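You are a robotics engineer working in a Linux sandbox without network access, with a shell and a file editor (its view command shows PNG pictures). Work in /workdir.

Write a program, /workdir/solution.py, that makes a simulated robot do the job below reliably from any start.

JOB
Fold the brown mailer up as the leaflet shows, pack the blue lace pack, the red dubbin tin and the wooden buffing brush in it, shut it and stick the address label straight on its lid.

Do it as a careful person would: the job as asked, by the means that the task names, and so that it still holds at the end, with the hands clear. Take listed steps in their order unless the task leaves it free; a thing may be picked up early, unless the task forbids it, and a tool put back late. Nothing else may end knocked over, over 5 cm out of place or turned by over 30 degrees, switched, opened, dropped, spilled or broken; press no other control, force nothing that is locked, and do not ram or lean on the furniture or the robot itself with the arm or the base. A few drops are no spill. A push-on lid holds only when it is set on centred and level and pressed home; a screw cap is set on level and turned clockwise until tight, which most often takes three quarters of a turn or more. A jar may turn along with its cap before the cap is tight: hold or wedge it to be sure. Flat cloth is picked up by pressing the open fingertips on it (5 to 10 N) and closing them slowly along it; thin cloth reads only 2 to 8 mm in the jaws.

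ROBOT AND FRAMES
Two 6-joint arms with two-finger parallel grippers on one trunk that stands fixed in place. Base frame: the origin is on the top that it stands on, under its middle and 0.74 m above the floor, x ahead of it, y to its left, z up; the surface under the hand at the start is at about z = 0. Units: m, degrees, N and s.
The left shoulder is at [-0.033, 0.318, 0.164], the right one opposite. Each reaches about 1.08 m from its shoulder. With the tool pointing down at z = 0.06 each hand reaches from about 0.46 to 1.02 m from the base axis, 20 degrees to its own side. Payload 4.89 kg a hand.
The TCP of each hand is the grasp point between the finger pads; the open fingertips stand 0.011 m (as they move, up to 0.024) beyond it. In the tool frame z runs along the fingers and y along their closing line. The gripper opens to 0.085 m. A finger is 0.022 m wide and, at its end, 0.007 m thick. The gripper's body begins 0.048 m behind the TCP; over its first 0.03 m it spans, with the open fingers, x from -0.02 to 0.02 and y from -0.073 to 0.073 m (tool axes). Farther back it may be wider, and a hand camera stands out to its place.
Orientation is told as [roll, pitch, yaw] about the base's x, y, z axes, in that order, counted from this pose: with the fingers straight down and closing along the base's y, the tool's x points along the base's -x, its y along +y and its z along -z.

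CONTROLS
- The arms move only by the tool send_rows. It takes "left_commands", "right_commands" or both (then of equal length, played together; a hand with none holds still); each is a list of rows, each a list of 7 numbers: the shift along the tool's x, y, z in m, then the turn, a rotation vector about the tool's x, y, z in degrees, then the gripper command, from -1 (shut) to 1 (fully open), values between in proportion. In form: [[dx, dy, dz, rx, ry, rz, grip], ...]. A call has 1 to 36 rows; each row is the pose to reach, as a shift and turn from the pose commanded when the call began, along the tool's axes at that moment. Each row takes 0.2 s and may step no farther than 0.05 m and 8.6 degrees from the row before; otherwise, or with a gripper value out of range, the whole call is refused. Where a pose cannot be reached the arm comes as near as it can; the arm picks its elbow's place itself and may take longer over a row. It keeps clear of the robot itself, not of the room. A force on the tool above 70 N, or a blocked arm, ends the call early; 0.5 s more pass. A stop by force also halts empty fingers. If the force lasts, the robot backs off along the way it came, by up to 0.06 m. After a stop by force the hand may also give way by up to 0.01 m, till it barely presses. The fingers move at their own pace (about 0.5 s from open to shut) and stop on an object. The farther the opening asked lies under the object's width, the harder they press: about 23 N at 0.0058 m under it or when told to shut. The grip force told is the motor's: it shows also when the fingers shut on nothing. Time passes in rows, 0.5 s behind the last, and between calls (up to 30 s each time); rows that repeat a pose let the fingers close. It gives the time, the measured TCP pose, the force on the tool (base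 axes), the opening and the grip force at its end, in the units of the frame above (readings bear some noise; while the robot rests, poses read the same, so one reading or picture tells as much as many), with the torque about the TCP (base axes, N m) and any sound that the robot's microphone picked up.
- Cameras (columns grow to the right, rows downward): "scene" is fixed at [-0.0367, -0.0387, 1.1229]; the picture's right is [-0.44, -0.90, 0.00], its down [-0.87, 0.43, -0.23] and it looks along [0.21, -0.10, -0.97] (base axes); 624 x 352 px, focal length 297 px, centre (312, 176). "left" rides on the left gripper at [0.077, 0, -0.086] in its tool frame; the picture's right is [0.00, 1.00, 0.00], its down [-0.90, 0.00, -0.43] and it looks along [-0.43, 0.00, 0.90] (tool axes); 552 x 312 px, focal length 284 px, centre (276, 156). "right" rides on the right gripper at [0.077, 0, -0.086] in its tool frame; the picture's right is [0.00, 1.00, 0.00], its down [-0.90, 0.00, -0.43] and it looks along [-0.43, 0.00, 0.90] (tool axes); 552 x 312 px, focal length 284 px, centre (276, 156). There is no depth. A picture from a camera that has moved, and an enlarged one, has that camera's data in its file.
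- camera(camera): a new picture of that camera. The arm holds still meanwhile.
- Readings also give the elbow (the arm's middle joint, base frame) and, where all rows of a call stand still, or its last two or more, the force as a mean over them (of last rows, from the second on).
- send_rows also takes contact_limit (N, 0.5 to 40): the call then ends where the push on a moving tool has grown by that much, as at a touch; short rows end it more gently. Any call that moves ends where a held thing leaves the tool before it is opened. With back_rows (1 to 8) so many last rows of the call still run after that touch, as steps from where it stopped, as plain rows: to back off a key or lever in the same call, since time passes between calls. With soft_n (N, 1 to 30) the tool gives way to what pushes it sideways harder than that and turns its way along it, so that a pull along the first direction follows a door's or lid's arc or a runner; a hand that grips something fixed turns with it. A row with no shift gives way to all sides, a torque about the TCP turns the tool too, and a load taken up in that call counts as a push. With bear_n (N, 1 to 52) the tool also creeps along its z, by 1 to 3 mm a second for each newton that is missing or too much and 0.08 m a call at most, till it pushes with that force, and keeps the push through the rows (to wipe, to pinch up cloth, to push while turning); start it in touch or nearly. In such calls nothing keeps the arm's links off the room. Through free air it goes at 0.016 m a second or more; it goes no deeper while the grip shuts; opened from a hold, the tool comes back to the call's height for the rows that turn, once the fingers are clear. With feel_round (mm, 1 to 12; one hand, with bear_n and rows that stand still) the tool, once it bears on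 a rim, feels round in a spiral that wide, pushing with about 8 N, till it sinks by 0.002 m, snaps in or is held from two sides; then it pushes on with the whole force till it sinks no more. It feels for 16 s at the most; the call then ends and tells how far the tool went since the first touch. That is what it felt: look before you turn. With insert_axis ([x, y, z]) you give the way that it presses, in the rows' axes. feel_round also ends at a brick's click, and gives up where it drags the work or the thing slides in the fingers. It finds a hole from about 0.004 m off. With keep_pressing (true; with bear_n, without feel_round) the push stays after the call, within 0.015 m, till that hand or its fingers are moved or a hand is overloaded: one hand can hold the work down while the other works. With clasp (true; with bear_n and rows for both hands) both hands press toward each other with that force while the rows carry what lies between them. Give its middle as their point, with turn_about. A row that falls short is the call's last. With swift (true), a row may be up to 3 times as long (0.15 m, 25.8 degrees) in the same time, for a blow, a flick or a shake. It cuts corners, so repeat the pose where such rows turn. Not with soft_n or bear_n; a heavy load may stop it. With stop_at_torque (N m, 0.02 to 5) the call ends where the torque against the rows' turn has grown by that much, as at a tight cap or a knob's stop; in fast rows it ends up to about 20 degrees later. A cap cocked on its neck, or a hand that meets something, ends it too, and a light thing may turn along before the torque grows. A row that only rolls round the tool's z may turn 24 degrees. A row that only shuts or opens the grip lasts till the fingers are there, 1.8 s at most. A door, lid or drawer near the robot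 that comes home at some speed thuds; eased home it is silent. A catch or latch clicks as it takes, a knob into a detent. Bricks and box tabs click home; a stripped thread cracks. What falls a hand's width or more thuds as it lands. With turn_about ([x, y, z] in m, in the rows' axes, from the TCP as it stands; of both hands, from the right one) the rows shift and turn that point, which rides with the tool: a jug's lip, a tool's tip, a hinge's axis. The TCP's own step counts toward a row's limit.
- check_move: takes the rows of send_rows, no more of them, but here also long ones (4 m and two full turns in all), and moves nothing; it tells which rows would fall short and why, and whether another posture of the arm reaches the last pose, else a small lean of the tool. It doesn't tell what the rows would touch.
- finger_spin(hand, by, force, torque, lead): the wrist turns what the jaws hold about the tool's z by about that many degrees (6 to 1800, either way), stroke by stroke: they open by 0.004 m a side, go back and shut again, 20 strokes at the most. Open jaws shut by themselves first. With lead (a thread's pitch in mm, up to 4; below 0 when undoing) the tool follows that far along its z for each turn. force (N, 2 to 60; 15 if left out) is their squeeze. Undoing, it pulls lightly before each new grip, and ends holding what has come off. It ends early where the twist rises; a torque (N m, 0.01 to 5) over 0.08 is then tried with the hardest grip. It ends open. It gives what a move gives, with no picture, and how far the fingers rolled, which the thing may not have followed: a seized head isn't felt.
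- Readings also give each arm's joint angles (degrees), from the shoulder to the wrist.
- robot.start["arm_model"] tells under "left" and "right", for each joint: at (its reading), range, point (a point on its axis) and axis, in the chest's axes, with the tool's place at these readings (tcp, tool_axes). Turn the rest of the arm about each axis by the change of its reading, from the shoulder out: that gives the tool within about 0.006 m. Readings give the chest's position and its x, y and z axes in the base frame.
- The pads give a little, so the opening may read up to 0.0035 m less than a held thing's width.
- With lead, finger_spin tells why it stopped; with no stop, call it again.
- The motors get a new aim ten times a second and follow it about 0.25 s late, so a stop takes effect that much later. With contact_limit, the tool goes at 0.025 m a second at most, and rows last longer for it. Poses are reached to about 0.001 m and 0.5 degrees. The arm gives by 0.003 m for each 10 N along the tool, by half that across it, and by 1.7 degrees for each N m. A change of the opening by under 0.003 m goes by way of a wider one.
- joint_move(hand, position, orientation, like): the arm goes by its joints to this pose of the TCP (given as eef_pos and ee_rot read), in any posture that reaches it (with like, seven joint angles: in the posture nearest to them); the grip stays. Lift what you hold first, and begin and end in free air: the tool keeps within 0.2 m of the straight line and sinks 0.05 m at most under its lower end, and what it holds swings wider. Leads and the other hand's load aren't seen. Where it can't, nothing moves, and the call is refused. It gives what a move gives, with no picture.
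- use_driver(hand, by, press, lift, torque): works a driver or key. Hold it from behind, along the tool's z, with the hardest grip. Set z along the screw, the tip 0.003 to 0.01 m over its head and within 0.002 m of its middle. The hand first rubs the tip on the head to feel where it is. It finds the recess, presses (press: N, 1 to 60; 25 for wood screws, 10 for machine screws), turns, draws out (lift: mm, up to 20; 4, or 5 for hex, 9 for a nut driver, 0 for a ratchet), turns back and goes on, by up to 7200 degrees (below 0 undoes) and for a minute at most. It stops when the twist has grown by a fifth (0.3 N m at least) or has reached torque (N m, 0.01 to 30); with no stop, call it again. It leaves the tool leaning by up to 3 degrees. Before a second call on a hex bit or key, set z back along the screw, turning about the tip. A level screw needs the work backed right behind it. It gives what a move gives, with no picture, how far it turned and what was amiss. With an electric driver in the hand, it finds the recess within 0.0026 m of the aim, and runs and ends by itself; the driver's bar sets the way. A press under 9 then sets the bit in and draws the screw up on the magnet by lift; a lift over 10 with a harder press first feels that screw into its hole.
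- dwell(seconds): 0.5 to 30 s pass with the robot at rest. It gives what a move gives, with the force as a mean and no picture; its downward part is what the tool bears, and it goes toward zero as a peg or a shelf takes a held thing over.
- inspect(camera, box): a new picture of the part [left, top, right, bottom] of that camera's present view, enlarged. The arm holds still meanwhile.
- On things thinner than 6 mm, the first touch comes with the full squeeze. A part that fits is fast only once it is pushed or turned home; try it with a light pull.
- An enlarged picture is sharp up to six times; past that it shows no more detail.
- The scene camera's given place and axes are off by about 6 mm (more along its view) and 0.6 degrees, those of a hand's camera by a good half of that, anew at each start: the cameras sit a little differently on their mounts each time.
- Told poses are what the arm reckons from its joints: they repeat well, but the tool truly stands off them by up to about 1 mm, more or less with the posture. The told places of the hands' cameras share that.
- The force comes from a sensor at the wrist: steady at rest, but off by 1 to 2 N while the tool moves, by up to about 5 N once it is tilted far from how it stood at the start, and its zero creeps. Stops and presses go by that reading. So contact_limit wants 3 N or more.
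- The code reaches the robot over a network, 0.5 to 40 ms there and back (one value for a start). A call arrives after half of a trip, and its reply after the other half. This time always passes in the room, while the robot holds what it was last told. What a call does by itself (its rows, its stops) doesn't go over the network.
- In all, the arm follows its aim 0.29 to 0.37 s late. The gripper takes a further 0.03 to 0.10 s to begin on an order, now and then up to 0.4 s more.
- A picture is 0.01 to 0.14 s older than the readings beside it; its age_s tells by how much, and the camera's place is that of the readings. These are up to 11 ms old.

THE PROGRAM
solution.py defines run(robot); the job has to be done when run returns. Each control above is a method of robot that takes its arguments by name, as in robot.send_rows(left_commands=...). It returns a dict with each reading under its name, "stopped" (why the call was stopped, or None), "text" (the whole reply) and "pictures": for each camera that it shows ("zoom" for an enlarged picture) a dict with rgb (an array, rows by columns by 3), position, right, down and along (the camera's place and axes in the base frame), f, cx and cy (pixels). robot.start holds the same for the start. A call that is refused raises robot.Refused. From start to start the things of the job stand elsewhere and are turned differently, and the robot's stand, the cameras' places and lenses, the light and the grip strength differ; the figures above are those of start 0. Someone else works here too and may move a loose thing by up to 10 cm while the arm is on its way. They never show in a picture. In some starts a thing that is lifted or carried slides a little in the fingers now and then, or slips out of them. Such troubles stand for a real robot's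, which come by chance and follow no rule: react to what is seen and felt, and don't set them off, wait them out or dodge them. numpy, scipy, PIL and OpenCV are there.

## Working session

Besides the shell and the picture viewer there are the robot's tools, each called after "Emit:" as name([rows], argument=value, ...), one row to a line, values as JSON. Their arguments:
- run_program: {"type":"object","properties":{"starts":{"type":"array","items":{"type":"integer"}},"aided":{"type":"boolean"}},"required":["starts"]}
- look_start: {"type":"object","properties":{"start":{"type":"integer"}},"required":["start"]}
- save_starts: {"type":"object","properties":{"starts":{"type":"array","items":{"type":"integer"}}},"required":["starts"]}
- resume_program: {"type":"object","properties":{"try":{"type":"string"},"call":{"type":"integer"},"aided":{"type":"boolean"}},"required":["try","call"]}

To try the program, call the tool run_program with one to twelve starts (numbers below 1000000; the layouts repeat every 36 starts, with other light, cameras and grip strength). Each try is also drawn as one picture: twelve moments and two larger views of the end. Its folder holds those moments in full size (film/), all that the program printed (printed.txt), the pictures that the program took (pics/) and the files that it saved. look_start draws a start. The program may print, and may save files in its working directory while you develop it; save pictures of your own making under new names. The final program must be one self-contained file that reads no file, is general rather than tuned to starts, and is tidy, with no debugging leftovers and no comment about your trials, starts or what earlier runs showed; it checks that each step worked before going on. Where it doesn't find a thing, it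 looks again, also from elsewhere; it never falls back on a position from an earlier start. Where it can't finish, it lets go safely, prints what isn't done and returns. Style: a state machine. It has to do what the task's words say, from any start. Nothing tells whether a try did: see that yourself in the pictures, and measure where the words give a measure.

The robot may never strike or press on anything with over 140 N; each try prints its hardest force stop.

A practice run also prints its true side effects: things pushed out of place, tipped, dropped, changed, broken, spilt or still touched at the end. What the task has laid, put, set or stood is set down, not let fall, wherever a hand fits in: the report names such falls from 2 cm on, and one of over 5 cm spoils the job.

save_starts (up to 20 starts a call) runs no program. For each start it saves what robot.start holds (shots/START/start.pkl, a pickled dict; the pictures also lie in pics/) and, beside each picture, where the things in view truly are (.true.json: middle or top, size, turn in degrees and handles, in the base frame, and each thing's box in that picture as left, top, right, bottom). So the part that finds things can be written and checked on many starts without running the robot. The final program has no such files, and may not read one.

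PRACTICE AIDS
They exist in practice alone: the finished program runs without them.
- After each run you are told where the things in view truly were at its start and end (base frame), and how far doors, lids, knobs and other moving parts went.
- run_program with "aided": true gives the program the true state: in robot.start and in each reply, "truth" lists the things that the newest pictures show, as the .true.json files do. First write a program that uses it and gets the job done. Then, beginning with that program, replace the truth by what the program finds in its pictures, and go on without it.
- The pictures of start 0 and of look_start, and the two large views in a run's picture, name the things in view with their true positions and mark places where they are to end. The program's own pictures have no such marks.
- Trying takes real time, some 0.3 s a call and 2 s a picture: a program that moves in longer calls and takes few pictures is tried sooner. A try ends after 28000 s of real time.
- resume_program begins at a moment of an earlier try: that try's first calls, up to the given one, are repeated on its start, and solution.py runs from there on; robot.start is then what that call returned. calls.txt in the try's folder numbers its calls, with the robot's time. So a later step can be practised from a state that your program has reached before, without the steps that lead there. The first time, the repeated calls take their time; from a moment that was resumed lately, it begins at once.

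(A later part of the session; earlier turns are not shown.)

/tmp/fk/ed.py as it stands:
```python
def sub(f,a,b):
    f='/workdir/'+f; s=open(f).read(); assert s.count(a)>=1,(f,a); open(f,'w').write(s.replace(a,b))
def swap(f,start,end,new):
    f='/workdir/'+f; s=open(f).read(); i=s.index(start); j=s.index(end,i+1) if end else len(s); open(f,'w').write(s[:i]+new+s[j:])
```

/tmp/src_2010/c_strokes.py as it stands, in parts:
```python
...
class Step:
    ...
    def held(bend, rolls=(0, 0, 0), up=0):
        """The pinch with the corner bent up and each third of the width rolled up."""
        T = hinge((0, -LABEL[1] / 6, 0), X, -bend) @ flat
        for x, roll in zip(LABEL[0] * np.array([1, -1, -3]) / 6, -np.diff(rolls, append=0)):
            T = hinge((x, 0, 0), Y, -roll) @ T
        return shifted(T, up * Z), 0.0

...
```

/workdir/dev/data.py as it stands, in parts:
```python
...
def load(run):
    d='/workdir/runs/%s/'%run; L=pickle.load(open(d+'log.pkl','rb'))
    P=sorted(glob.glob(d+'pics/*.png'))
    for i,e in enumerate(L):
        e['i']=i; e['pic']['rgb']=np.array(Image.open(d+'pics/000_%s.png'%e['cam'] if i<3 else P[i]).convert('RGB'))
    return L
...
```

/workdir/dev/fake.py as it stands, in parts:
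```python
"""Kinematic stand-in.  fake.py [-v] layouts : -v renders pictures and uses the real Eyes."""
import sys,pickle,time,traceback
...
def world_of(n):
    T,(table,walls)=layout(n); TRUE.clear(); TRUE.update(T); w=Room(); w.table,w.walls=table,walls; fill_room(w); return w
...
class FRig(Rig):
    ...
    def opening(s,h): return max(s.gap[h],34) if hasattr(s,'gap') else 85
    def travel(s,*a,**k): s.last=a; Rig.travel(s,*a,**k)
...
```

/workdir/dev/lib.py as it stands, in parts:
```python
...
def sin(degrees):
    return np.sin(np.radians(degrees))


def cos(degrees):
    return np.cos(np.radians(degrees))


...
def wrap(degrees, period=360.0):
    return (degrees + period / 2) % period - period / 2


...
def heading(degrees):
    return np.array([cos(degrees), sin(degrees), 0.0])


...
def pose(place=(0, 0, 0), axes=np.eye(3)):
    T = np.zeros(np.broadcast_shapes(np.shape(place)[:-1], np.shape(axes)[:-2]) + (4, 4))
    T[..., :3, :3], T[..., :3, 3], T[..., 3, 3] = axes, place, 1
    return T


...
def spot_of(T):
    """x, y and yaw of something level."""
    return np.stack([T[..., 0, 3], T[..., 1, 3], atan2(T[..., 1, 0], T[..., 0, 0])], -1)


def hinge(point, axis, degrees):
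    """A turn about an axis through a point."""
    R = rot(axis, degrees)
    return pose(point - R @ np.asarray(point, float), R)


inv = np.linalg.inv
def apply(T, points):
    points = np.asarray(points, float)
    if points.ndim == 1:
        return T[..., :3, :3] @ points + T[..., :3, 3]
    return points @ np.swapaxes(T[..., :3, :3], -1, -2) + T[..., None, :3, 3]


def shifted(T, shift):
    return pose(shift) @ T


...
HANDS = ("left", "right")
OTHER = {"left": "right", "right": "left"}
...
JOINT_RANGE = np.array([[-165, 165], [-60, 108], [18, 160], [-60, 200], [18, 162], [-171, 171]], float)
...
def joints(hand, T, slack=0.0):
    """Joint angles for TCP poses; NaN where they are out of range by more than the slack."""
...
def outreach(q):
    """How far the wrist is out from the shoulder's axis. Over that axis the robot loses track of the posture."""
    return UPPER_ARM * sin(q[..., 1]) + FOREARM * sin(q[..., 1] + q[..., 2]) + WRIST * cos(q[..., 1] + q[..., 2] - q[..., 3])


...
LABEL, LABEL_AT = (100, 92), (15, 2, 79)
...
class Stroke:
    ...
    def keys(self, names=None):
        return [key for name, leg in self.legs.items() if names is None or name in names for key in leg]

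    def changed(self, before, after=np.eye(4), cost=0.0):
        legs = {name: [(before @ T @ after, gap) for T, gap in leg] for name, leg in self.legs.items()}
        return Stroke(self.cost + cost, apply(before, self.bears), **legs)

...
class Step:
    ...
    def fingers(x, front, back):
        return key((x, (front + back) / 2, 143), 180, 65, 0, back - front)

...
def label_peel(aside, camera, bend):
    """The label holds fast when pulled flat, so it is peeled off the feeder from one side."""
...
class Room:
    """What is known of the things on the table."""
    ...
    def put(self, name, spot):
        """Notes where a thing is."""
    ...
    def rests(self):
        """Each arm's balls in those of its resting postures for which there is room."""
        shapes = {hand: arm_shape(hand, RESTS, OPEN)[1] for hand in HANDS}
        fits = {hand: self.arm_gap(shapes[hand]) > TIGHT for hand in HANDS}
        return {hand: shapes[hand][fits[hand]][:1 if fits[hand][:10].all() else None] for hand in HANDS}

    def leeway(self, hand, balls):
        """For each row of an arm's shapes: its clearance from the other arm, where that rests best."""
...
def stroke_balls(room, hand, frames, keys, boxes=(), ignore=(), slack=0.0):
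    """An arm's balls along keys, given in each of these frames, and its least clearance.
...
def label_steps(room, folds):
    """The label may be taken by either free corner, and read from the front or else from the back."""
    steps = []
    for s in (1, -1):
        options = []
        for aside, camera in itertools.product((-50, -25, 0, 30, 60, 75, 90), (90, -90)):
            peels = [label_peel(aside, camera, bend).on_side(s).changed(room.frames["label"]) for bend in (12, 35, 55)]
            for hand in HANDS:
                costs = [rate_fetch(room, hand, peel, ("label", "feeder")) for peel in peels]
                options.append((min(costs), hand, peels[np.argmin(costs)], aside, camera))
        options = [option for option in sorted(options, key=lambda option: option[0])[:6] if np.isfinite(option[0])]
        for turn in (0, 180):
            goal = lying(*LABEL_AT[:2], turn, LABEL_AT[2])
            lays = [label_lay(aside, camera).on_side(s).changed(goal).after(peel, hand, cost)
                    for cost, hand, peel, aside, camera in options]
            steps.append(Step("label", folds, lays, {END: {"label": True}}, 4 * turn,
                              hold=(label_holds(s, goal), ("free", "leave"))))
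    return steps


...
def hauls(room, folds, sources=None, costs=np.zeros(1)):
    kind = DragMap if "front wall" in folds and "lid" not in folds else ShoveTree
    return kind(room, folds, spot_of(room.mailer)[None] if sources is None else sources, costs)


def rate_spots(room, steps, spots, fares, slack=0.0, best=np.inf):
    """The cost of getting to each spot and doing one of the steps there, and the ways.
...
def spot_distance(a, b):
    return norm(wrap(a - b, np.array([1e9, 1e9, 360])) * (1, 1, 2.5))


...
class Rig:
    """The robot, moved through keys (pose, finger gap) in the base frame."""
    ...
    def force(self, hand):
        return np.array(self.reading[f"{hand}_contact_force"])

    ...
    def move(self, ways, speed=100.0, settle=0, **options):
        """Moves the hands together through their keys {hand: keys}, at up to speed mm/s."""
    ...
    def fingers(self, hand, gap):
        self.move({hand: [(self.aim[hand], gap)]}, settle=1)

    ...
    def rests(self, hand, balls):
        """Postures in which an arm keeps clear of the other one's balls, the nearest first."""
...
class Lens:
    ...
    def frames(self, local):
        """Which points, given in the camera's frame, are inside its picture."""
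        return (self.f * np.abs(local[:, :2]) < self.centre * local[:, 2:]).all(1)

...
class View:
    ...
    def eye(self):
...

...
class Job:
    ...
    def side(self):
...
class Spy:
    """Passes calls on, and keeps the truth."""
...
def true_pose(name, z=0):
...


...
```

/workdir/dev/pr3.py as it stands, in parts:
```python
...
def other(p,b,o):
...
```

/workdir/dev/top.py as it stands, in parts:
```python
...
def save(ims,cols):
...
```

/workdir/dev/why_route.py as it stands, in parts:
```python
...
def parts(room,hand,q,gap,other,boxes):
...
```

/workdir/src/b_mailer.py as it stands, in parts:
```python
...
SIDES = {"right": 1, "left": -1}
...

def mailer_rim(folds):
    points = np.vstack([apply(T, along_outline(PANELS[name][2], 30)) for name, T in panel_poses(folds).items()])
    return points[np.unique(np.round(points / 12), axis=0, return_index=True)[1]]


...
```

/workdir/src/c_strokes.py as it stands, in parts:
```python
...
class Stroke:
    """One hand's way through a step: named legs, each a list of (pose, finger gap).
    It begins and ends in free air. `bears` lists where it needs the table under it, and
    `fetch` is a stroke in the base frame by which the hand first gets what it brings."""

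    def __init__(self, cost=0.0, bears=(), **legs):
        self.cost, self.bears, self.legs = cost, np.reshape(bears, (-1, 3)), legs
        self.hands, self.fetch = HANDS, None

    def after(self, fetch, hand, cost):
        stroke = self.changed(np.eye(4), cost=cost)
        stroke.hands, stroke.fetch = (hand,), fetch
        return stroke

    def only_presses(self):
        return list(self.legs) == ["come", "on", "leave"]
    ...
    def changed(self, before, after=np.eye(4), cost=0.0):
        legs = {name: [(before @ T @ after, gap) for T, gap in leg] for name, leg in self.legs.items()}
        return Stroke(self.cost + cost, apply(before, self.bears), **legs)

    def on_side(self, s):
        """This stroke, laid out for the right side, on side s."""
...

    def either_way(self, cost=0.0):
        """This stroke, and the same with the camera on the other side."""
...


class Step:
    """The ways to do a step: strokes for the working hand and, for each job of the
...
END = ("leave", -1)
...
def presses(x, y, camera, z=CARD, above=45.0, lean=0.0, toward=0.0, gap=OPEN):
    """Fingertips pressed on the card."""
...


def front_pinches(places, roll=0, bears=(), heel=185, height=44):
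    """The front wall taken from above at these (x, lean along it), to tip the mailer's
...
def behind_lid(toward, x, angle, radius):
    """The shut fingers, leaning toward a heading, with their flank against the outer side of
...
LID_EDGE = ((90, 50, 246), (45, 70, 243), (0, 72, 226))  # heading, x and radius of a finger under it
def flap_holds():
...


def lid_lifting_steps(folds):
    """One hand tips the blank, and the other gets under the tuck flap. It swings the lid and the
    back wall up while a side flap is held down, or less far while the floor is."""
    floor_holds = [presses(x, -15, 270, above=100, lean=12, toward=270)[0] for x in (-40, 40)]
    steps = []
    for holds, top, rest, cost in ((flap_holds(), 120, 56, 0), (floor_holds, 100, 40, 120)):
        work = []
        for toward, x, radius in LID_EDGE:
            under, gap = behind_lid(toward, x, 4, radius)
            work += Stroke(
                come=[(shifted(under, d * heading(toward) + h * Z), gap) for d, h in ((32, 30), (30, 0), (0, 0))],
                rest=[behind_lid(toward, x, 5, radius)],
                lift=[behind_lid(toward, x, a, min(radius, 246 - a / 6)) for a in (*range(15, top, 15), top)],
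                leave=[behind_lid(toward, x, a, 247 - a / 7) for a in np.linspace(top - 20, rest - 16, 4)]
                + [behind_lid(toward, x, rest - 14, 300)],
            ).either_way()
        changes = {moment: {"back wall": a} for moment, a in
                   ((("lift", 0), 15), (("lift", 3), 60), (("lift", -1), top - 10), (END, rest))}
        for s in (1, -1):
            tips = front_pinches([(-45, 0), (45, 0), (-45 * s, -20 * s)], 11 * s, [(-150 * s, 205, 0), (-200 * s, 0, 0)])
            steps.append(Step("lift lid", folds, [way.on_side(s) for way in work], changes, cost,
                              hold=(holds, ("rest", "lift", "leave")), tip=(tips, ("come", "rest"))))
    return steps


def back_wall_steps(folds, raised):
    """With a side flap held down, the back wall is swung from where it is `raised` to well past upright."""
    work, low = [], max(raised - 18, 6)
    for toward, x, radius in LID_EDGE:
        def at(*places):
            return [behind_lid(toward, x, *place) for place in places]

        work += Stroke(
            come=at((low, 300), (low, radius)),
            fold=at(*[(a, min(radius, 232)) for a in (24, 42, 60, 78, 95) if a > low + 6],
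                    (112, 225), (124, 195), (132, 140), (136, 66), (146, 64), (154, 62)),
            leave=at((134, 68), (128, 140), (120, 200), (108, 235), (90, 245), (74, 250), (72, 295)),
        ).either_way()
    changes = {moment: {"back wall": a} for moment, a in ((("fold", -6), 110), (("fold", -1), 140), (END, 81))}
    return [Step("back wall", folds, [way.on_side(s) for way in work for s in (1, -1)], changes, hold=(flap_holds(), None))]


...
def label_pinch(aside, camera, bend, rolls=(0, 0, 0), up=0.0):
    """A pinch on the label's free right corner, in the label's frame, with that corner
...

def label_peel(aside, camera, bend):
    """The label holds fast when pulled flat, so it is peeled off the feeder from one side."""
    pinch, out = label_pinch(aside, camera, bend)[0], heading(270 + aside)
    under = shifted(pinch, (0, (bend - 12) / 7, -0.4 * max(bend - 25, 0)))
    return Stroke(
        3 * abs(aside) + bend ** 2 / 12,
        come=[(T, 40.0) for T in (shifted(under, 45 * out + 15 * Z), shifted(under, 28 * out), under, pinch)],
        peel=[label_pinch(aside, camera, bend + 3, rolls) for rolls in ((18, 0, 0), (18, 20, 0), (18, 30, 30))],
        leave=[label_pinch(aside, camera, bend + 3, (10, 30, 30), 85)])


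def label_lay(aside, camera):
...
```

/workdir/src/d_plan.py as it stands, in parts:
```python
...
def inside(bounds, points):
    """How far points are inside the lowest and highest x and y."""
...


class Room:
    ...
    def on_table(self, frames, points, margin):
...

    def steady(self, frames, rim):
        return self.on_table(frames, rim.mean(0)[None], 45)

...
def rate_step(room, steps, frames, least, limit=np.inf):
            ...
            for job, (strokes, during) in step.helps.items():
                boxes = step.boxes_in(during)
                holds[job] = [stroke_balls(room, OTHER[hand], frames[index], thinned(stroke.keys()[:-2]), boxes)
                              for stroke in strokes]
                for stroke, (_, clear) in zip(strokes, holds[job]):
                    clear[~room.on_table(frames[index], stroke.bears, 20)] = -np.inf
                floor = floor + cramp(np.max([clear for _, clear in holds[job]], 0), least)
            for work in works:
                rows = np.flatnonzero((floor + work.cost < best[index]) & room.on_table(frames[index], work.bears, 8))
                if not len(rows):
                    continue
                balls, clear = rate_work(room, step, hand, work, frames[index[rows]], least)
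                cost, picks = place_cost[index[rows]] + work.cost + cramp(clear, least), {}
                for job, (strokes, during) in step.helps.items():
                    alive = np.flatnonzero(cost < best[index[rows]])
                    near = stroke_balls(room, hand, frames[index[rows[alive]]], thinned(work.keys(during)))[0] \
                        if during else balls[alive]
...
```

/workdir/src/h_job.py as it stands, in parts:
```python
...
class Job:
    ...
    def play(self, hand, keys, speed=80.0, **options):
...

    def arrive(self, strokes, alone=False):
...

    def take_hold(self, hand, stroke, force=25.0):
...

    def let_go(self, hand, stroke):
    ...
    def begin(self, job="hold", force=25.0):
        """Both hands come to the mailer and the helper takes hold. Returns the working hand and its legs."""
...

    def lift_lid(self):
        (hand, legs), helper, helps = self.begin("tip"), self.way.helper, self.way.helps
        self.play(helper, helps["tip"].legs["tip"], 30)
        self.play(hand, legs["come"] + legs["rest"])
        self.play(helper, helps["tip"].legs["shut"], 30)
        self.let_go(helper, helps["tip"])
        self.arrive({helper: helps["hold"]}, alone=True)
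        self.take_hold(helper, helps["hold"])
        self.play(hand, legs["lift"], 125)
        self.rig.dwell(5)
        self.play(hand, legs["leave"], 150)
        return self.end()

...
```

View /workdir/pics/m.png

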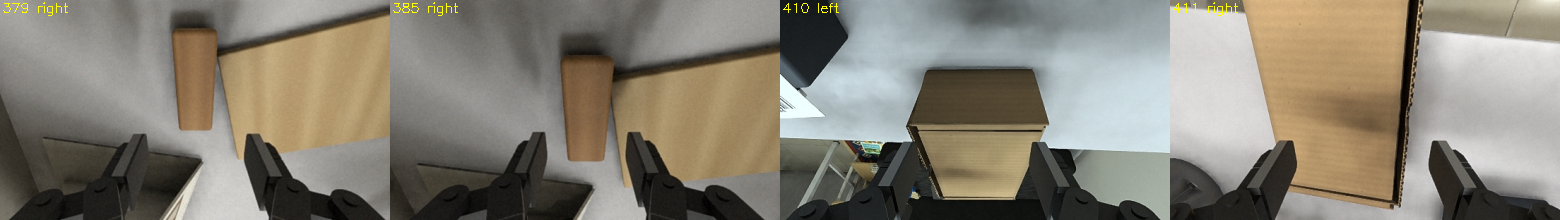

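```bash
cd /workdir/dev; grep -h -m1 -o "fw=[0-9/]* [^p]*" ../runs/083_*/trace.txt | tr '\n' ';'; cat > /tmp/e4.py <<'E'
from ed import *
sub('src/b_mailer.py','''def mailer_rim(folds):
''','''def mailer_rim(folds):
    """Points along the panels' edges. Folding the front wall leaves its ears splayed a little."""
    folds = {**{f"{side} front ear": -12 * ("front wall" in folds) for side in SIDES}, **folds}
''')
sub('src/c_strokes.py','''    It begins and ends in free air. `bears` lists where it needs the table under it, and
    `fetch` is a stroke in the base frame by which the hand first gets what it brings."""

    def __init__(self, cost=0.0, bears=(), **legs):
        self.cost, self.bears, self.legs = cost, np.reshape(bears, (-1, 3)), legs
''','''    It begins and ends in free air. It needs the table under the points `bears` and none under
    `voids`. `fetch` is a stroke in the base frame by which the hand first gets what it brings."""

    def __init__(self, cost=0.0, bears=(), voids=(), **legs):
        self.cost, self.legs = cost, legs
        self.bears, self.voids = np.reshape(bears, (-1, 3)), np.reshape(voids, (-1, 3))
''')
sub('src/c_strokes.py','apply(before, self.bears), **legs)','apply(before, self.bears), apply(before, self.voids), **legs)')
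swap('src/c_strokes.py','def lid_lifting_steps','def back_wall_steps','''def lid_lifting_steps(folds):
    """A finger gets under the tuck flap, where that overhangs the table or while the other hand tips the blank.
    It swings the lid and the back wall up with a side flap held down, or less far with the floor held."""
    def strokes(low, top, rest):
        for toward, x, radius in LID_EDGE:
            under, gap = behind_lid(toward, x, low, radius)
            come = [shifted(under, d * heading(toward) + h * Z) for d, h in ((32, 48 - 4.5 * low), (30, 0), (0, 0))]
            yield from Stroke(
                voids=[(x, 59 + radius, 0), come[1][:3, 3]] * (low < 0),
                come=[(T, gap) for T in come],
                rest=[behind_lid(toward, x, 5, radius)],
                lift=[behind_lid(toward, x, a, min(radius, 246 - a / 6)) for a in (*range(15, top, 15), top)],
                leave=[behind_lid(toward, x, a, 247 - a / 7) for a in np.linspace(top - 20, rest - 16, 4)]
                + [behind_lid(toward, x, rest - 14, 300)],
            ).either_way()

    floor_holds = [presses(x, -15, 270, above=100, lean=12, toward=270)[0] for x in (-40, 40)]
    steps = []
    for (holds, top, rest, cost), s in itertools.product(((flap_holds(), 120, 56, 0), (floor_holds, 100, 40, 120)), (1, -1)):
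        changes = {moment: {"back wall": a} for moment, a in
                   ((("lift", 0), 15), (("lift", 3), 60), (("lift", -1), top - 10), (END, rest))}
        tips = front_pinches([(-45, 0), (45, 0), (-45 * s, -20 * s)], 11 * s, [(-150 * s, 205, 0), (-200 * s, 0, 0)])
        for low, helps in ((4, dict(hold=(holds, ("rest", "lift", "leave")), tip=(tips, ("come", "rest")))),
                           (-10, dict(hold=(holds, None)))):
            steps.append(Step("lift lid", folds, [way.on_side(s) for way in strokes(low, top, rest)], changes, cost, **helps))
    return steps


''')
sub('src/d_plan.py','''                rows = np.flatnonzero((floor + work.cost < best[index]) & room.on_table(frames[index], work.bears, 8))''','''                suited = room.on_table(frames[index], work.bears, 8) & room.off_table(frames[index], work.voids, 32)
                rows = np.flatnonzero((floor + work.cost < best[index]) & suited)''')
sub('src/d_plan.py','''    def steady(self''','''    def off_table(self, frames, points, margin):
        return (inside(self.table, apply(frames, points)) < -margin).all(-1)

    def steady(self''')
swap('src/h_job.py','    def lift_lid','        self.play(hand, legs["lift"], 125)','''    def lift_lid(self):
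        helper, hold, tip = self.way.helper, self.way.helps["hold"], self.way.helps.get("tip")
        hand, legs = self.begin("tip" if tip else "hold")
        if tip:
            self.play(helper, tip.legs["tip"], 30)
        self.play(hand, legs["come"] + legs["rest"])
        if tip:
            self.play(helper, tip.legs["shut"], 30)
            self.let_go(helper, tip)
            self.arrive({helper: hold}, alone=True)
            self.take_hold(helper, hold)
''')
E
PYTHONPATH=. python /tmp/e4.py; ./build.sh; export OMP_NUM_THREADS=1; time timeout 570 python fake.py 30 6 11 25
```

```text
fw=87 rfe=-10 lfe=-13 ;fw=87 rfe=-12 lfe=-12/1 ;fw=73 ;fw=86 rfe=-12 lfe=-12 ;fw=87 rfe=-12/-6 lfe=-12/-4 ;fw=87 rfe=-13 lfe=-13 ;fw=87 rfe=-13 lfe=-13 ;fw=87 rfe=-13 lfe=-13 ;fw=87 rfe=-13 lfe=-13 ;fw=84 rfe=-4 lfe=-4/0 ;30: l_0,-184,-67* FRr349* l>-40,-264,41* l_-40,-284,41* LIr598* FAIL there is no room for the hands plan sim 98 cpu 186
6: l_215,-236,134 FRl158 r>355,-236,74 LIr150 r>335,-116,74 BAr94 r>375,164,74 EAl245 r>435,284,-94 SIr245 EAl245 SIl245 r>435,284,-70 PIr219 PIr0 PIr0 WIl0* r>415,284,-94* WIr0* l>435,284,-142* SHl40* l@422,299,-142* PEl841** SMl0* sim 591 cpu 318
11: FRl402 r>283,-123,-126 LIr90 BAr190 r>323,-183,-126 EAl245 SIl277 r>303,-123,-54 EAr285 SIr266 PIr238 r>303,-163,-90 PIr0 PIr0 WIr18 l>303,-123,138 WIr0 SHl19 PEr52 SMl0 sim 463 cpu 64
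25: l_14,-344,-29 l@-7,-283,1 l@5,-179,41 l_56,-136,45 FRl162 r>296,-156,93 LIr217 r>296,-76,81 BAr80 r>396,244,81 EAl245 r>296,84,93 l>436,364,-87 EAl245 SIl245 r>396,364,-87 SIr245 r>416,364,-63 PIr206 PIr257 PIr0 WIl0 r>356,204,69 WIl0 SHr0 r@376,197,80 PEl565 SMl0 sim 644 cpu 165
real	7m3.:00s
user	12m13.198s
sys	0m0.994s
```

```bash
cd /workdir/dev; export OMP_NUM_THREADS=1; cat > lab.py <<'E'
from lib import *
import fake,sys
from why_route import parts
A=(-50,-25,0,30,60,75,90)
for n in map(int,sys.argv[1:]):
    room=fake.world_of(n); out=[]
    for hand,s in itertools.product(HANDS,(1,-1)):
        for aside,camera,bend in itertools.product(A,(90,-90),(12,35,55)):
            peel=label_peel(aside,camera,bend).on_side(s).changed(room.frames['label'])
            balls,c=stroke_balls(room,hand,np.eye(4)[None],peel.keys(),ignore=('label','feeder')); c=min(c[0],room.leeway(hand,balls)[0])
            if c>-15: out.append((int(c),'%s%+d a%d c%d b%d'%(hand[0],s,aside,camera,bend)))
    print(n,spot_of(room.frames['label']).round(),len(out),sorted(out)[::-1][:4])
E
python lab.py 0 4 6 10 13 18 19 21 22 23 24 25 26 27 28 30 34; cat > /tmp/p30.py <<'E'
from lib import *
import fake,sys
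from top import top,save
room=fake.world_of(30); room.tight=2; room.put('mailer',(0,-184,-67)); folds={'front wall':80}
reach=hauls(room,folds); print('reach',np.isfinite(reach.cost).sum())
V=lambda v:','.join('%.0f'%x for x in v)
ims=[]
for st in lid_lifting_steps(folds):
    c,w=rate_spots(room,[st],reach.spots,reach.cost,np.inf); k=np.argsort(c)[:np.isfinite(c).sum()]
    print(st.result,list(st.helps),len(k),[V([*reach.spots[i][:2],wrap(reach.spots[i][2]),c[i]]) for i in k[:5]])
for a in (40,56,81):
    f={**folds,'back wall':a}; r=hauls(room,f,np.array([(400.,400,-67)]),np.zeros(1)); ok=np.isfinite(r.cost)
    print(a,ok.sum(),[V([*s[:2],wrap(s[2])]) for s in r.spots[ok&(r.spots[:,0]<60)&(r.spots[:,1]<0)][:8]])
    ims.append(top(room,[((-40,-284,41),f,(0,0,200))],dots=r.spots[ok],title=str(a)))
save([top(room,dots=reach.spots[np.isfinite(reach.cost)])]+ims,2)
E
PYTHONPATH=. python /tmp/p30.py
```

```text
0 [ 124.  176. -111.] 18 [(26, 'l-1 a-25 c90 b35'), (26, 'l-1 a-25 c-90 b35'), (25, 'r+1 a0 c90 b55'), (25, 'r+1 a0 c-90 b55')]
4 [  53.  153. -108.] 18 [(27, 'l-1 a-25 c90 b55'), (25, 'l-1 a-25 c90 b35'), (25, 'l-1 a-25 c-90 b35'), (25, 'l+1 a0 c90 b35')]
6 [116.  55. -78.] 8 [(4, 'r-1 a60 c90 b55'), (4, 'r-1 a60 c-90 b55'), (3, 'l-1 a30 c90 b55'), (-3, 'r-1 a60 c90 b35')]
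10 [ 97. 149. -82.] 9 [(27, 'l-1 a0 c90 b35'), (16, 'l-1 a0 c-90 b35'), (14, 'r-1 a30 c-90 b55'), (12, 'l-1 a0 c90 b12')]
13 [114.  91. -83.] 9 [(12, 'r+1 a-50 c90 b55'), (12, 'r+1 a-50 c-90 b55'), (7, 'r+1 a-50 c90 b35'), (7, 'r+1 a-50 c-90 b35')]
18 [ 35. 141. -74.] 19 [(20, 'l+1 a-25 c-90 b55'), (15, 'l-1 a30 c90 b55'), (15, 'l-1 a30 c-90 b55'), (11, 'l-1 a30 c90 b35')]
19 [ 65. 129. -69.] 12 [(22, 'l+1 a-25 c-90 b55'), (17, 'l-1 a30 c90 b55'), (17, 'l-1 a30 c-90 b55'), (10, 'l-1 a30 c90 b35')]
21 [102. 181. -90.] 16 [(27, 'r+1 a-25 c90 b55'), (27, 'r+1 a-25 c-90 b55'), (25, 'l-1 a0 c90 b35'), (25, 'l-1 a0 c-90 b35')]
22 [ 66. 147. -89.] 12 [(31, 'l-1 a0 c90 b55'), (27, 'l-1 a0 c90 b35'), (27, 'l-1 a0 c-90 b35'), (18, 'l+1 a0 c-90 b55')]
23 [ 133.  188. -122.] 16 [(43, 'r+1 a0 c90 b55'), (28, 'r+1 a0 c-90 b55'), (19, 'l-1 a-50 c90 b35'), (19, 'l-1 a-50 c-90 b35')]
24 [ 109.  101. -101.] 13 [(39, 'r-1 a30 c-90 b55'), (22, 'r-1 a30 c90 b55'), (20, 'l-1 a0 c90 b55'), (19, 'r+1 a-25 c-90 b55')]
25 [ 80. 139. -72.] 12 [(12, 'l-1 a0 c90 b35'), (9, 'l-1 a30 c90 b35'), (9, 'l-1 a30 c-90 b35'), (8, 'r+1 a-50 c90 b55')]
26 [ 139. -175. -117.] 31 [(33, 'r-1 a90 c90 b35'), (28, 'r-1 a90 c90 b55'), (28, 'r-1 a90 c-90 b55'), (27, 'r-1 a90 c90 b12')]
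27 [ 75. 103. -86.] 11 [(11, 'l-1 a0 c90 b35'), (9, 'r-1 a30 c90 b55'), (9, 'r-1 a30 c-90 b55'), (6, 'r+1 a-50 c90 b55')]
28 [106. 160. -76.] 14 [(28, 'l-1 a0 c90 b35'), (16, 'l-1 a0 c-90 b35'), (11, 'r+1 a-25 c90 b55'), (9, 'r-1 a30 c-90 b55')]
30 [  90.  250. -124.] 18 [(27, 'l+1 a30 c90 b35'), (17, 'l+1 a30 c-90 b55'), (16, 'l+1 a30 c-90 b35'), (13, 'l+1 a30 c90 b12')]
34 [112. 174. -65.] 27 [(9, 'l-1 a30 c90 b35'), (9, 'l-1 a30 c-90 b35'), (5, 'r+1 a-50 c90 b55'), (5, 'r+1 a-50 c-90 b55')]Traceback (most recent call last):
  File "/tmp/p30.py", line 1, in <module>
    from lib import *
  File "/workdir/dev/lib.py", line 13, in <module>
    import cv2
ModuleNotFoundError: No module named 'cv2'
```

```bash
cd /workdir/dev; export OMP_NUM_THREADS=1; python - < /tmp/p30.py; python - <<'E'
from lib import *
import fake
from why_route import parts
np.set_printoptions(precision=0, suppress=True, linewidth=200)
for n in (13,34):
    room=fake.world_of(n)
    for hand,s,aside,bend in itertools.product(HANDS,(1,-1),(0,),(35,55,70)):
        best=None
        for camera in (90,-90):
            peel=label_peel(aside,camera,bend).on_side(s).changed(room.frames['label']); P={}
            for i,(T,g) in enumerate(peel.keys()):
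                q=joints(hand,T,25)
                if np.isnan(q).any(): P['nan']=(-99,i); continue
                d=parts(room,hand,q,g,room.rests[OTHER[hand]][0],[]); d['range']=np.minimum(q-JOINT_RANGE[:,0],JOINT_RANGE[:,1]-q).min()*10; d['out']=outreach(q)-70
                for k,v in d.items():
                    if k not in('feeder','label') and v<min(P.get(k,(25,))[0],25): P[k]=(int(v),i)
            m=min([v for v,_ in P.values()]+[25])
            if best is None or m>best[0]: best=m,P
        print(n,hand[0],s,bend,best[1])
E
```

```text
reach 2196
{'back wall': 56} ['hold', 'tip'] 0 []
{'back wall': 56} ['hold'] 0 []
{'back wall': 56} ['hold', 'tip'] 0 []
{'back wall': 56} ['hold'] 1 ['-40,-284,41,1105']
{'back wall': 40} ['hold', 'tip'] 0 []
{'back wall': 40} ['hold'] 1 ['20,-184,101,1988']
{'back wall': 40} ['hold', 'tip'] 0 []
{'back wall': 40} ['hold'] 0 []
40 2725 ['40,-60,101', '40,-40,101', '40,-20,101', '40,-20,113']
56 3680 ['40,-200,-91', '40,-200,-79', '40,-180,-79', '40,-160,-79', '40,-40,-31', '40,-40,-19', '40,-40,-7', '40,-40,5']
81 4064 ['40,-260,-7', '40,-260,5', '40,-260,17', '40,-260,29', '40,-240,-7', '40,-240,5', '40,-240,17', '40,-240,29']
13 l 1 35 {'mast': (-29, 0)}
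13 l 1 55 {'mast': (-34, 1)}
13 l 1 70 {'mast': (-29, 0)}
13 l -1 35 {'mast': (-9, 6)}
13 l -1 55 {'mast': (-42, 6)}
13 l -1 70 {'mast': (-3, 4)}
13 r 1 35 {'own': (4, 2), 'mast': (-52, 4)}
13 r 1 55 {'mast': (-42, 4)}
13 r 1 70 {'mast': (-42, 0)}
13 r -1 35 {'own': (5, 2), 'mast': (-53, 1)}
13 r -1 55 {'mast': (-45, 0), 'range': (-45, 0)}
13 r -1 70 {'mast': (-42, 0)}
34 l 1 35 {'mast': (-15, 2)}
34 l 1 55 {'mast': (-20, 0)}
34 l 1 70 {'mast': (10, 0)}
34 l -1 35 {'mast': (-8, 6)}
34 l -1 55 {'mast': (-10, 6)}
34 l -1 70 {}
34 r 1 35 {'own': (-23, 6), 'mast': (-52, 4)}
34 r 1 55 {'mast': (-42, 0), 'own': (17, 4)}
34 r 1 70 {'mast': (-39, 1)}
34 r -1 35 {'own': (12, 0), 'mast': (-56, 0)}
34 r -1 55 {'mast': (-43, 0)}
34 r -1 70 {'mast': (-24, 0)}
```

```bash
cd /workdir/dev; export OMP_NUM_THREADS=1; python - <<'E'
from ed import *
swap('src/c_strokes.py','def label_peel','        peel=[','''def label_peel(aside, camera, bend):
    """One fingertip gets under the label's free edge and lifts it against the other. The
    label holds fast when pulled flat, so it is then peeled off the feeder from one side."""
    pinch, out, wide = label_pinch(aside, camera, bend)[0], heading(270 + aside), max(33 / cos(bend), 40)
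    lower_tip = apply(hinge((0, -LABEL[1] / 6, 0), X, -bend), (0, -31, -wide / 2))
    under = shifted(pinch, (0, min(19 * cos(bend) / sin(bend) - 49, -35), -19) - lower_tip)
    return Stroke(
        3 * abs(aside) + bend ** 2 / 12,
        come=[(shifted(under, shift), wide) for shift in (45 * cos(bend) * out + 15 * Z, 28 * cos(bend) * out, 0 * out)]
        + [(pinch, 20.0)],
''')
sub('src/c_strokes.py','''for shift in (45 * cos(bend) * out + 15 * Z, 28 * cos(bend) * out, 0 * out)]''','''for shift in (out - 22 * pinch[:3, 2] + 8 * Z, out, 0 * out)]''')
sub('src/c_strokes.py','''    pinch, out, wide = label_pinch(aside, camera, bend)[0], heading(270 + aside), max(33 / cos(bend), 40)
''','''    pinch, wide = label_pinch(aside, camera, bend)[0], max(33 / cos(bend), 40)
    out = -22 * pinch[:3, 2] - 6 * Y
''')
sub('src/d_plan.py','(-50, -25, 0, 30, 60, 75, 90)','(-50, -38, -25, -12, 0, 15, 30, 45, 60, 75, 90)')
sub('src/d_plan.py','for bend in (12, 35, 55)]','for bend in (12, 25, 38, 50, 62)]')
E
./build.sh; sed -i 's/^A=.*/A=(-50,-38,-25,-12,0,15,30,45,60,75,90)/; s/(12,35,55)/(12,25,38,50,62)/; s/if c>-15: out.append((int(c),/if c>0: out.append((-int(cramp(c,0)+peel.cost),int(c),/; s/\[:4\]/[:3]/' lab.py; python lab.py 0 4 6 10 13 18 19 21 22 23 24 25 26 27 28 30 34; grep -n "^def \|^class " lib.py | tail -14 | tr '\n' ' '; cat build.sh
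```

```text
0 [ 124.  176. -111.] 37 [(-213, 28, 'l-1 a-25 c-90 b38'), (-216, 29, 'r-1 a0 c-90 b50'), (-239, 27, 'l+1 a30 c-90 b38')]
4 [  53.  153. -108.] 40 [(-156, 32, 'l-1 a-12 c90 b38'), (-156, 32, 'l-1 a-12 c-90 b38'), (-176, 29, 'l+1 a15 c-90 b38')]
6 [116.  55. -78.] 8 [(-484, 18, 'r-1 a45 c90 b50'), (-619, 17, 'r-1 a45 c-90 b62'), (-728, 6, 'l-1 a30 c90 b50')]
10 [ 97. 149. -82.] 28 [(-120, 31, 'l-1 a0 c90 b38'), (-225, 16, 'l-1 a0 c90 b25'), (-225, 16, 'l-1 a0 c-90 b25')]
13 [114.  91. -83.] 23 [(-285, 19, 'l-1 a15 c90 b38'), (-343, 30, 'r-1 a45 c90 b50'), (-343, 30, 'r-1 a45 c-90 b50')]
18 [ 35. 141. -74.] 33 [(-144, 22, 'l-1 a15 c90 b12'), (-144, 22, 'l-1 a15 c-90 b12'), (-165, 30, 'l-1 a15 c90 b38')]
19 [ 65. 129. -69.] 19 [(-176, 29, 'l-1 a15 c90 b38'), (-214, 20, 'l-1 a15 c90 b25'), (-261, 29, 'l-1 a15 c90 b50')]
21 [102. 181. -90.] 39 [(-120, 30, 'l-1 a0 c90 b38'), (-120, 30, 'l-1 a0 c-90 b38'), (-120, 30, 'l+1 a0 c-90 b38')]
22 [ 66. 147. -89.] 41 [(-120, 31, 'l-1 a0 c90 b38'), (-158, 26, 'l-1 a0 c-90 b38'), (-208, 44, 'l-1 a0 c90 b50')]
23 [ 133.  188. -122.] 43 [(-208, 41, 'r+1 a0 c90 b50'), (-263, 28, 'r-1 a-12 c-90 b50'), (-309, 21, 'r+1 a0 c-90 b50')]
24 [ 109.  101. -101.] 24 [(-268, 24, 'l-1 a0 c90 b50'), (-298, 39, 'r-1 a30 c-90 b50'), (-312, 21, 'r-1 a30 c90 b38')]
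25 [ 80. 139. -72.] 25 [(-219, 25, 'l-1 a15 c90 b38'), (-253, 43, 'l-1 a15 c90 b50'), (-341, 14, 'l-1 a15 c90 b25')]
26 [ 139. -175. -117.] 67 [(-231, 24, 'r+1 a15 c90 b38'), (-231, 24, 'r+1 a15 c-90 b38'), (-278, 27, 'r-1 a-12 c90 b50')]
27 [ 75. 103. -86.] 24 [(-243, 23, 'l-1 a15 c90 b38'), (-266, 28, 'l-1 a15 c90 b50'), (-296, 14, 'l-1 a0 c90 b25')]
28 [106. 160. -76.] 28 [(-146, 22, 'l-1 a0 c90 b25'), (-206, 17, 'l-1 a0 c-90 b25'), (-222, 21, 'l-1 a0 c90 b38')]
30 [  90.  250. -124.] 30 [(-147, 31, 'l+1 a45 c90 b12'), (-147, 31, 'l+1 a45 c-90 b12'), (-193, 29, 'l+1 a45 c90 b25')]
34 [112. 174. -65.] 45 [(-204, 26, 'l-1 a15 c90 b38'), (-204, 26, 'l-1 a15 c-90 b38'), (-241, 16, 'l-1 a15 c90 b12')]
1851:def find_edges(view, image, faces, reach): 1877:class Fit: 1952:def patch(x, y, radius): 1956:class Looker: 2020:def best_match(figure, views, low, high, guess, spread): 2028:class Eyes(Looker): 2270:class Job: 2634:def run(robot): 2645:class Spy: 2664:def true_pose(name, z=0): 2669:def true_spot(n): 2678:def fill_room(room): 2685:def watch(job, spy): 2714:def keywise(rig, below=61): #!/bin/bash
# build.sh            -> clean solution.py ; build.sh - < test.py -> with dev aids and the test's run()
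cd /workdir; cat src/*.py dev/aid.py > dev/lib.py
if [ $# -eq 0 ]; then cat src/*.py > solution.py; else cat dev/lib.py "$@" > solution.py; fi
```

```bash
cd /workdir/dev; sed -n 2678,2684p lib.py; python - <<'E'
from lib import *
import fake
D={}
for n in (6,13,23,24,22,0,27):
    w=fake.world_of(n); D[n]=(w.table.round().tolist(),w.walls.round().tolist(),{k:spot_of(v).round(1).tolist() for k,v in w.frames.items() if k!='label'},spot_of(w.mailer).round(1).tolist())
open('t_peel.py','w').write('D=%r\n'%D+'''
CASES={6:[('right',-1,45,90,50,(0,2)),('right',-1,45,-90,62,(0,0))],13:[('left',-1,15,90,38,(2,-2))],23:[('right',1,0,90,50,(0,-2))],24:[('right',-1,30,-90,50,(2,0))],22:[('left',-1,0,90,62,(0,1))],0:[('left',-1,-25,-90,38,(-2,2))],27:[('right',1,-50,90,50,(0,0))]}
def run(robot):
    R=Spy(robot); room=Room(); rig=Rig(R,room)
    n=min(D,key=lambda n:spot_distance(np.array(D[n][3]),spot_of(true_pose('brown mailer'))))
    room.table,room.walls=np.array(D[n][0]),np.array(D[n][1]); room.put('mailer',D[n][3])
    for k in sorted(D[n][2],key=lambda k:k!='board'): room.put(k,D[n][2][k])
    hand,s,aside,camera,bend,off=CASES[n][-1 if robot.start['pictures']['scene']['f']!=F6 else 0]
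    L=room.frames['label']; peel=label_peel(aside,camera,bend).on_side(s).changed(L@pose((*off,0)))
    rig.travel({hand:peel.keys()}); V=lambda v:','.join('%.0f'%x for x in v); out='%s a%d b%d'%(n,aside,bend)
    for name,act in (('under',lambda:rig.move({hand:peel.legs['come'][:3]},60)),('come',lambda:rig.move({hand:peel.legs['come'][3:]},60)),('shut',lambda:rig.fingers(hand,0)),('peel',lambda:rig.move({hand:peel.legs['peel']},30)),('leave',lambda:rig.move({hand:peel.legs['leave']},80))):
        act(); out+=' |%s g%.1f F%s L%s'%(name,rig.opening(hand),V(L[:3,:3].T@rig.force(hand)),V(spot_of(inv(L)@true_pose('address label'))))
    print(out)
F6='''+repr(__import__('pickle').load(open('/workdir/shots/6/start.pkl','rb'))['pictures']['scene']['f'])+'\n')
E
./build.sh dev/t_peel.py
```

```text
def fill_room(room):
    for n in FIGURES: room.put(n, true_spot(n))


NAMES = {'lace pack': 'blue lace pack', 'dubbin tin': 'red dubbin tin', 'buffing brush': 'wooden buffing brush'}
```

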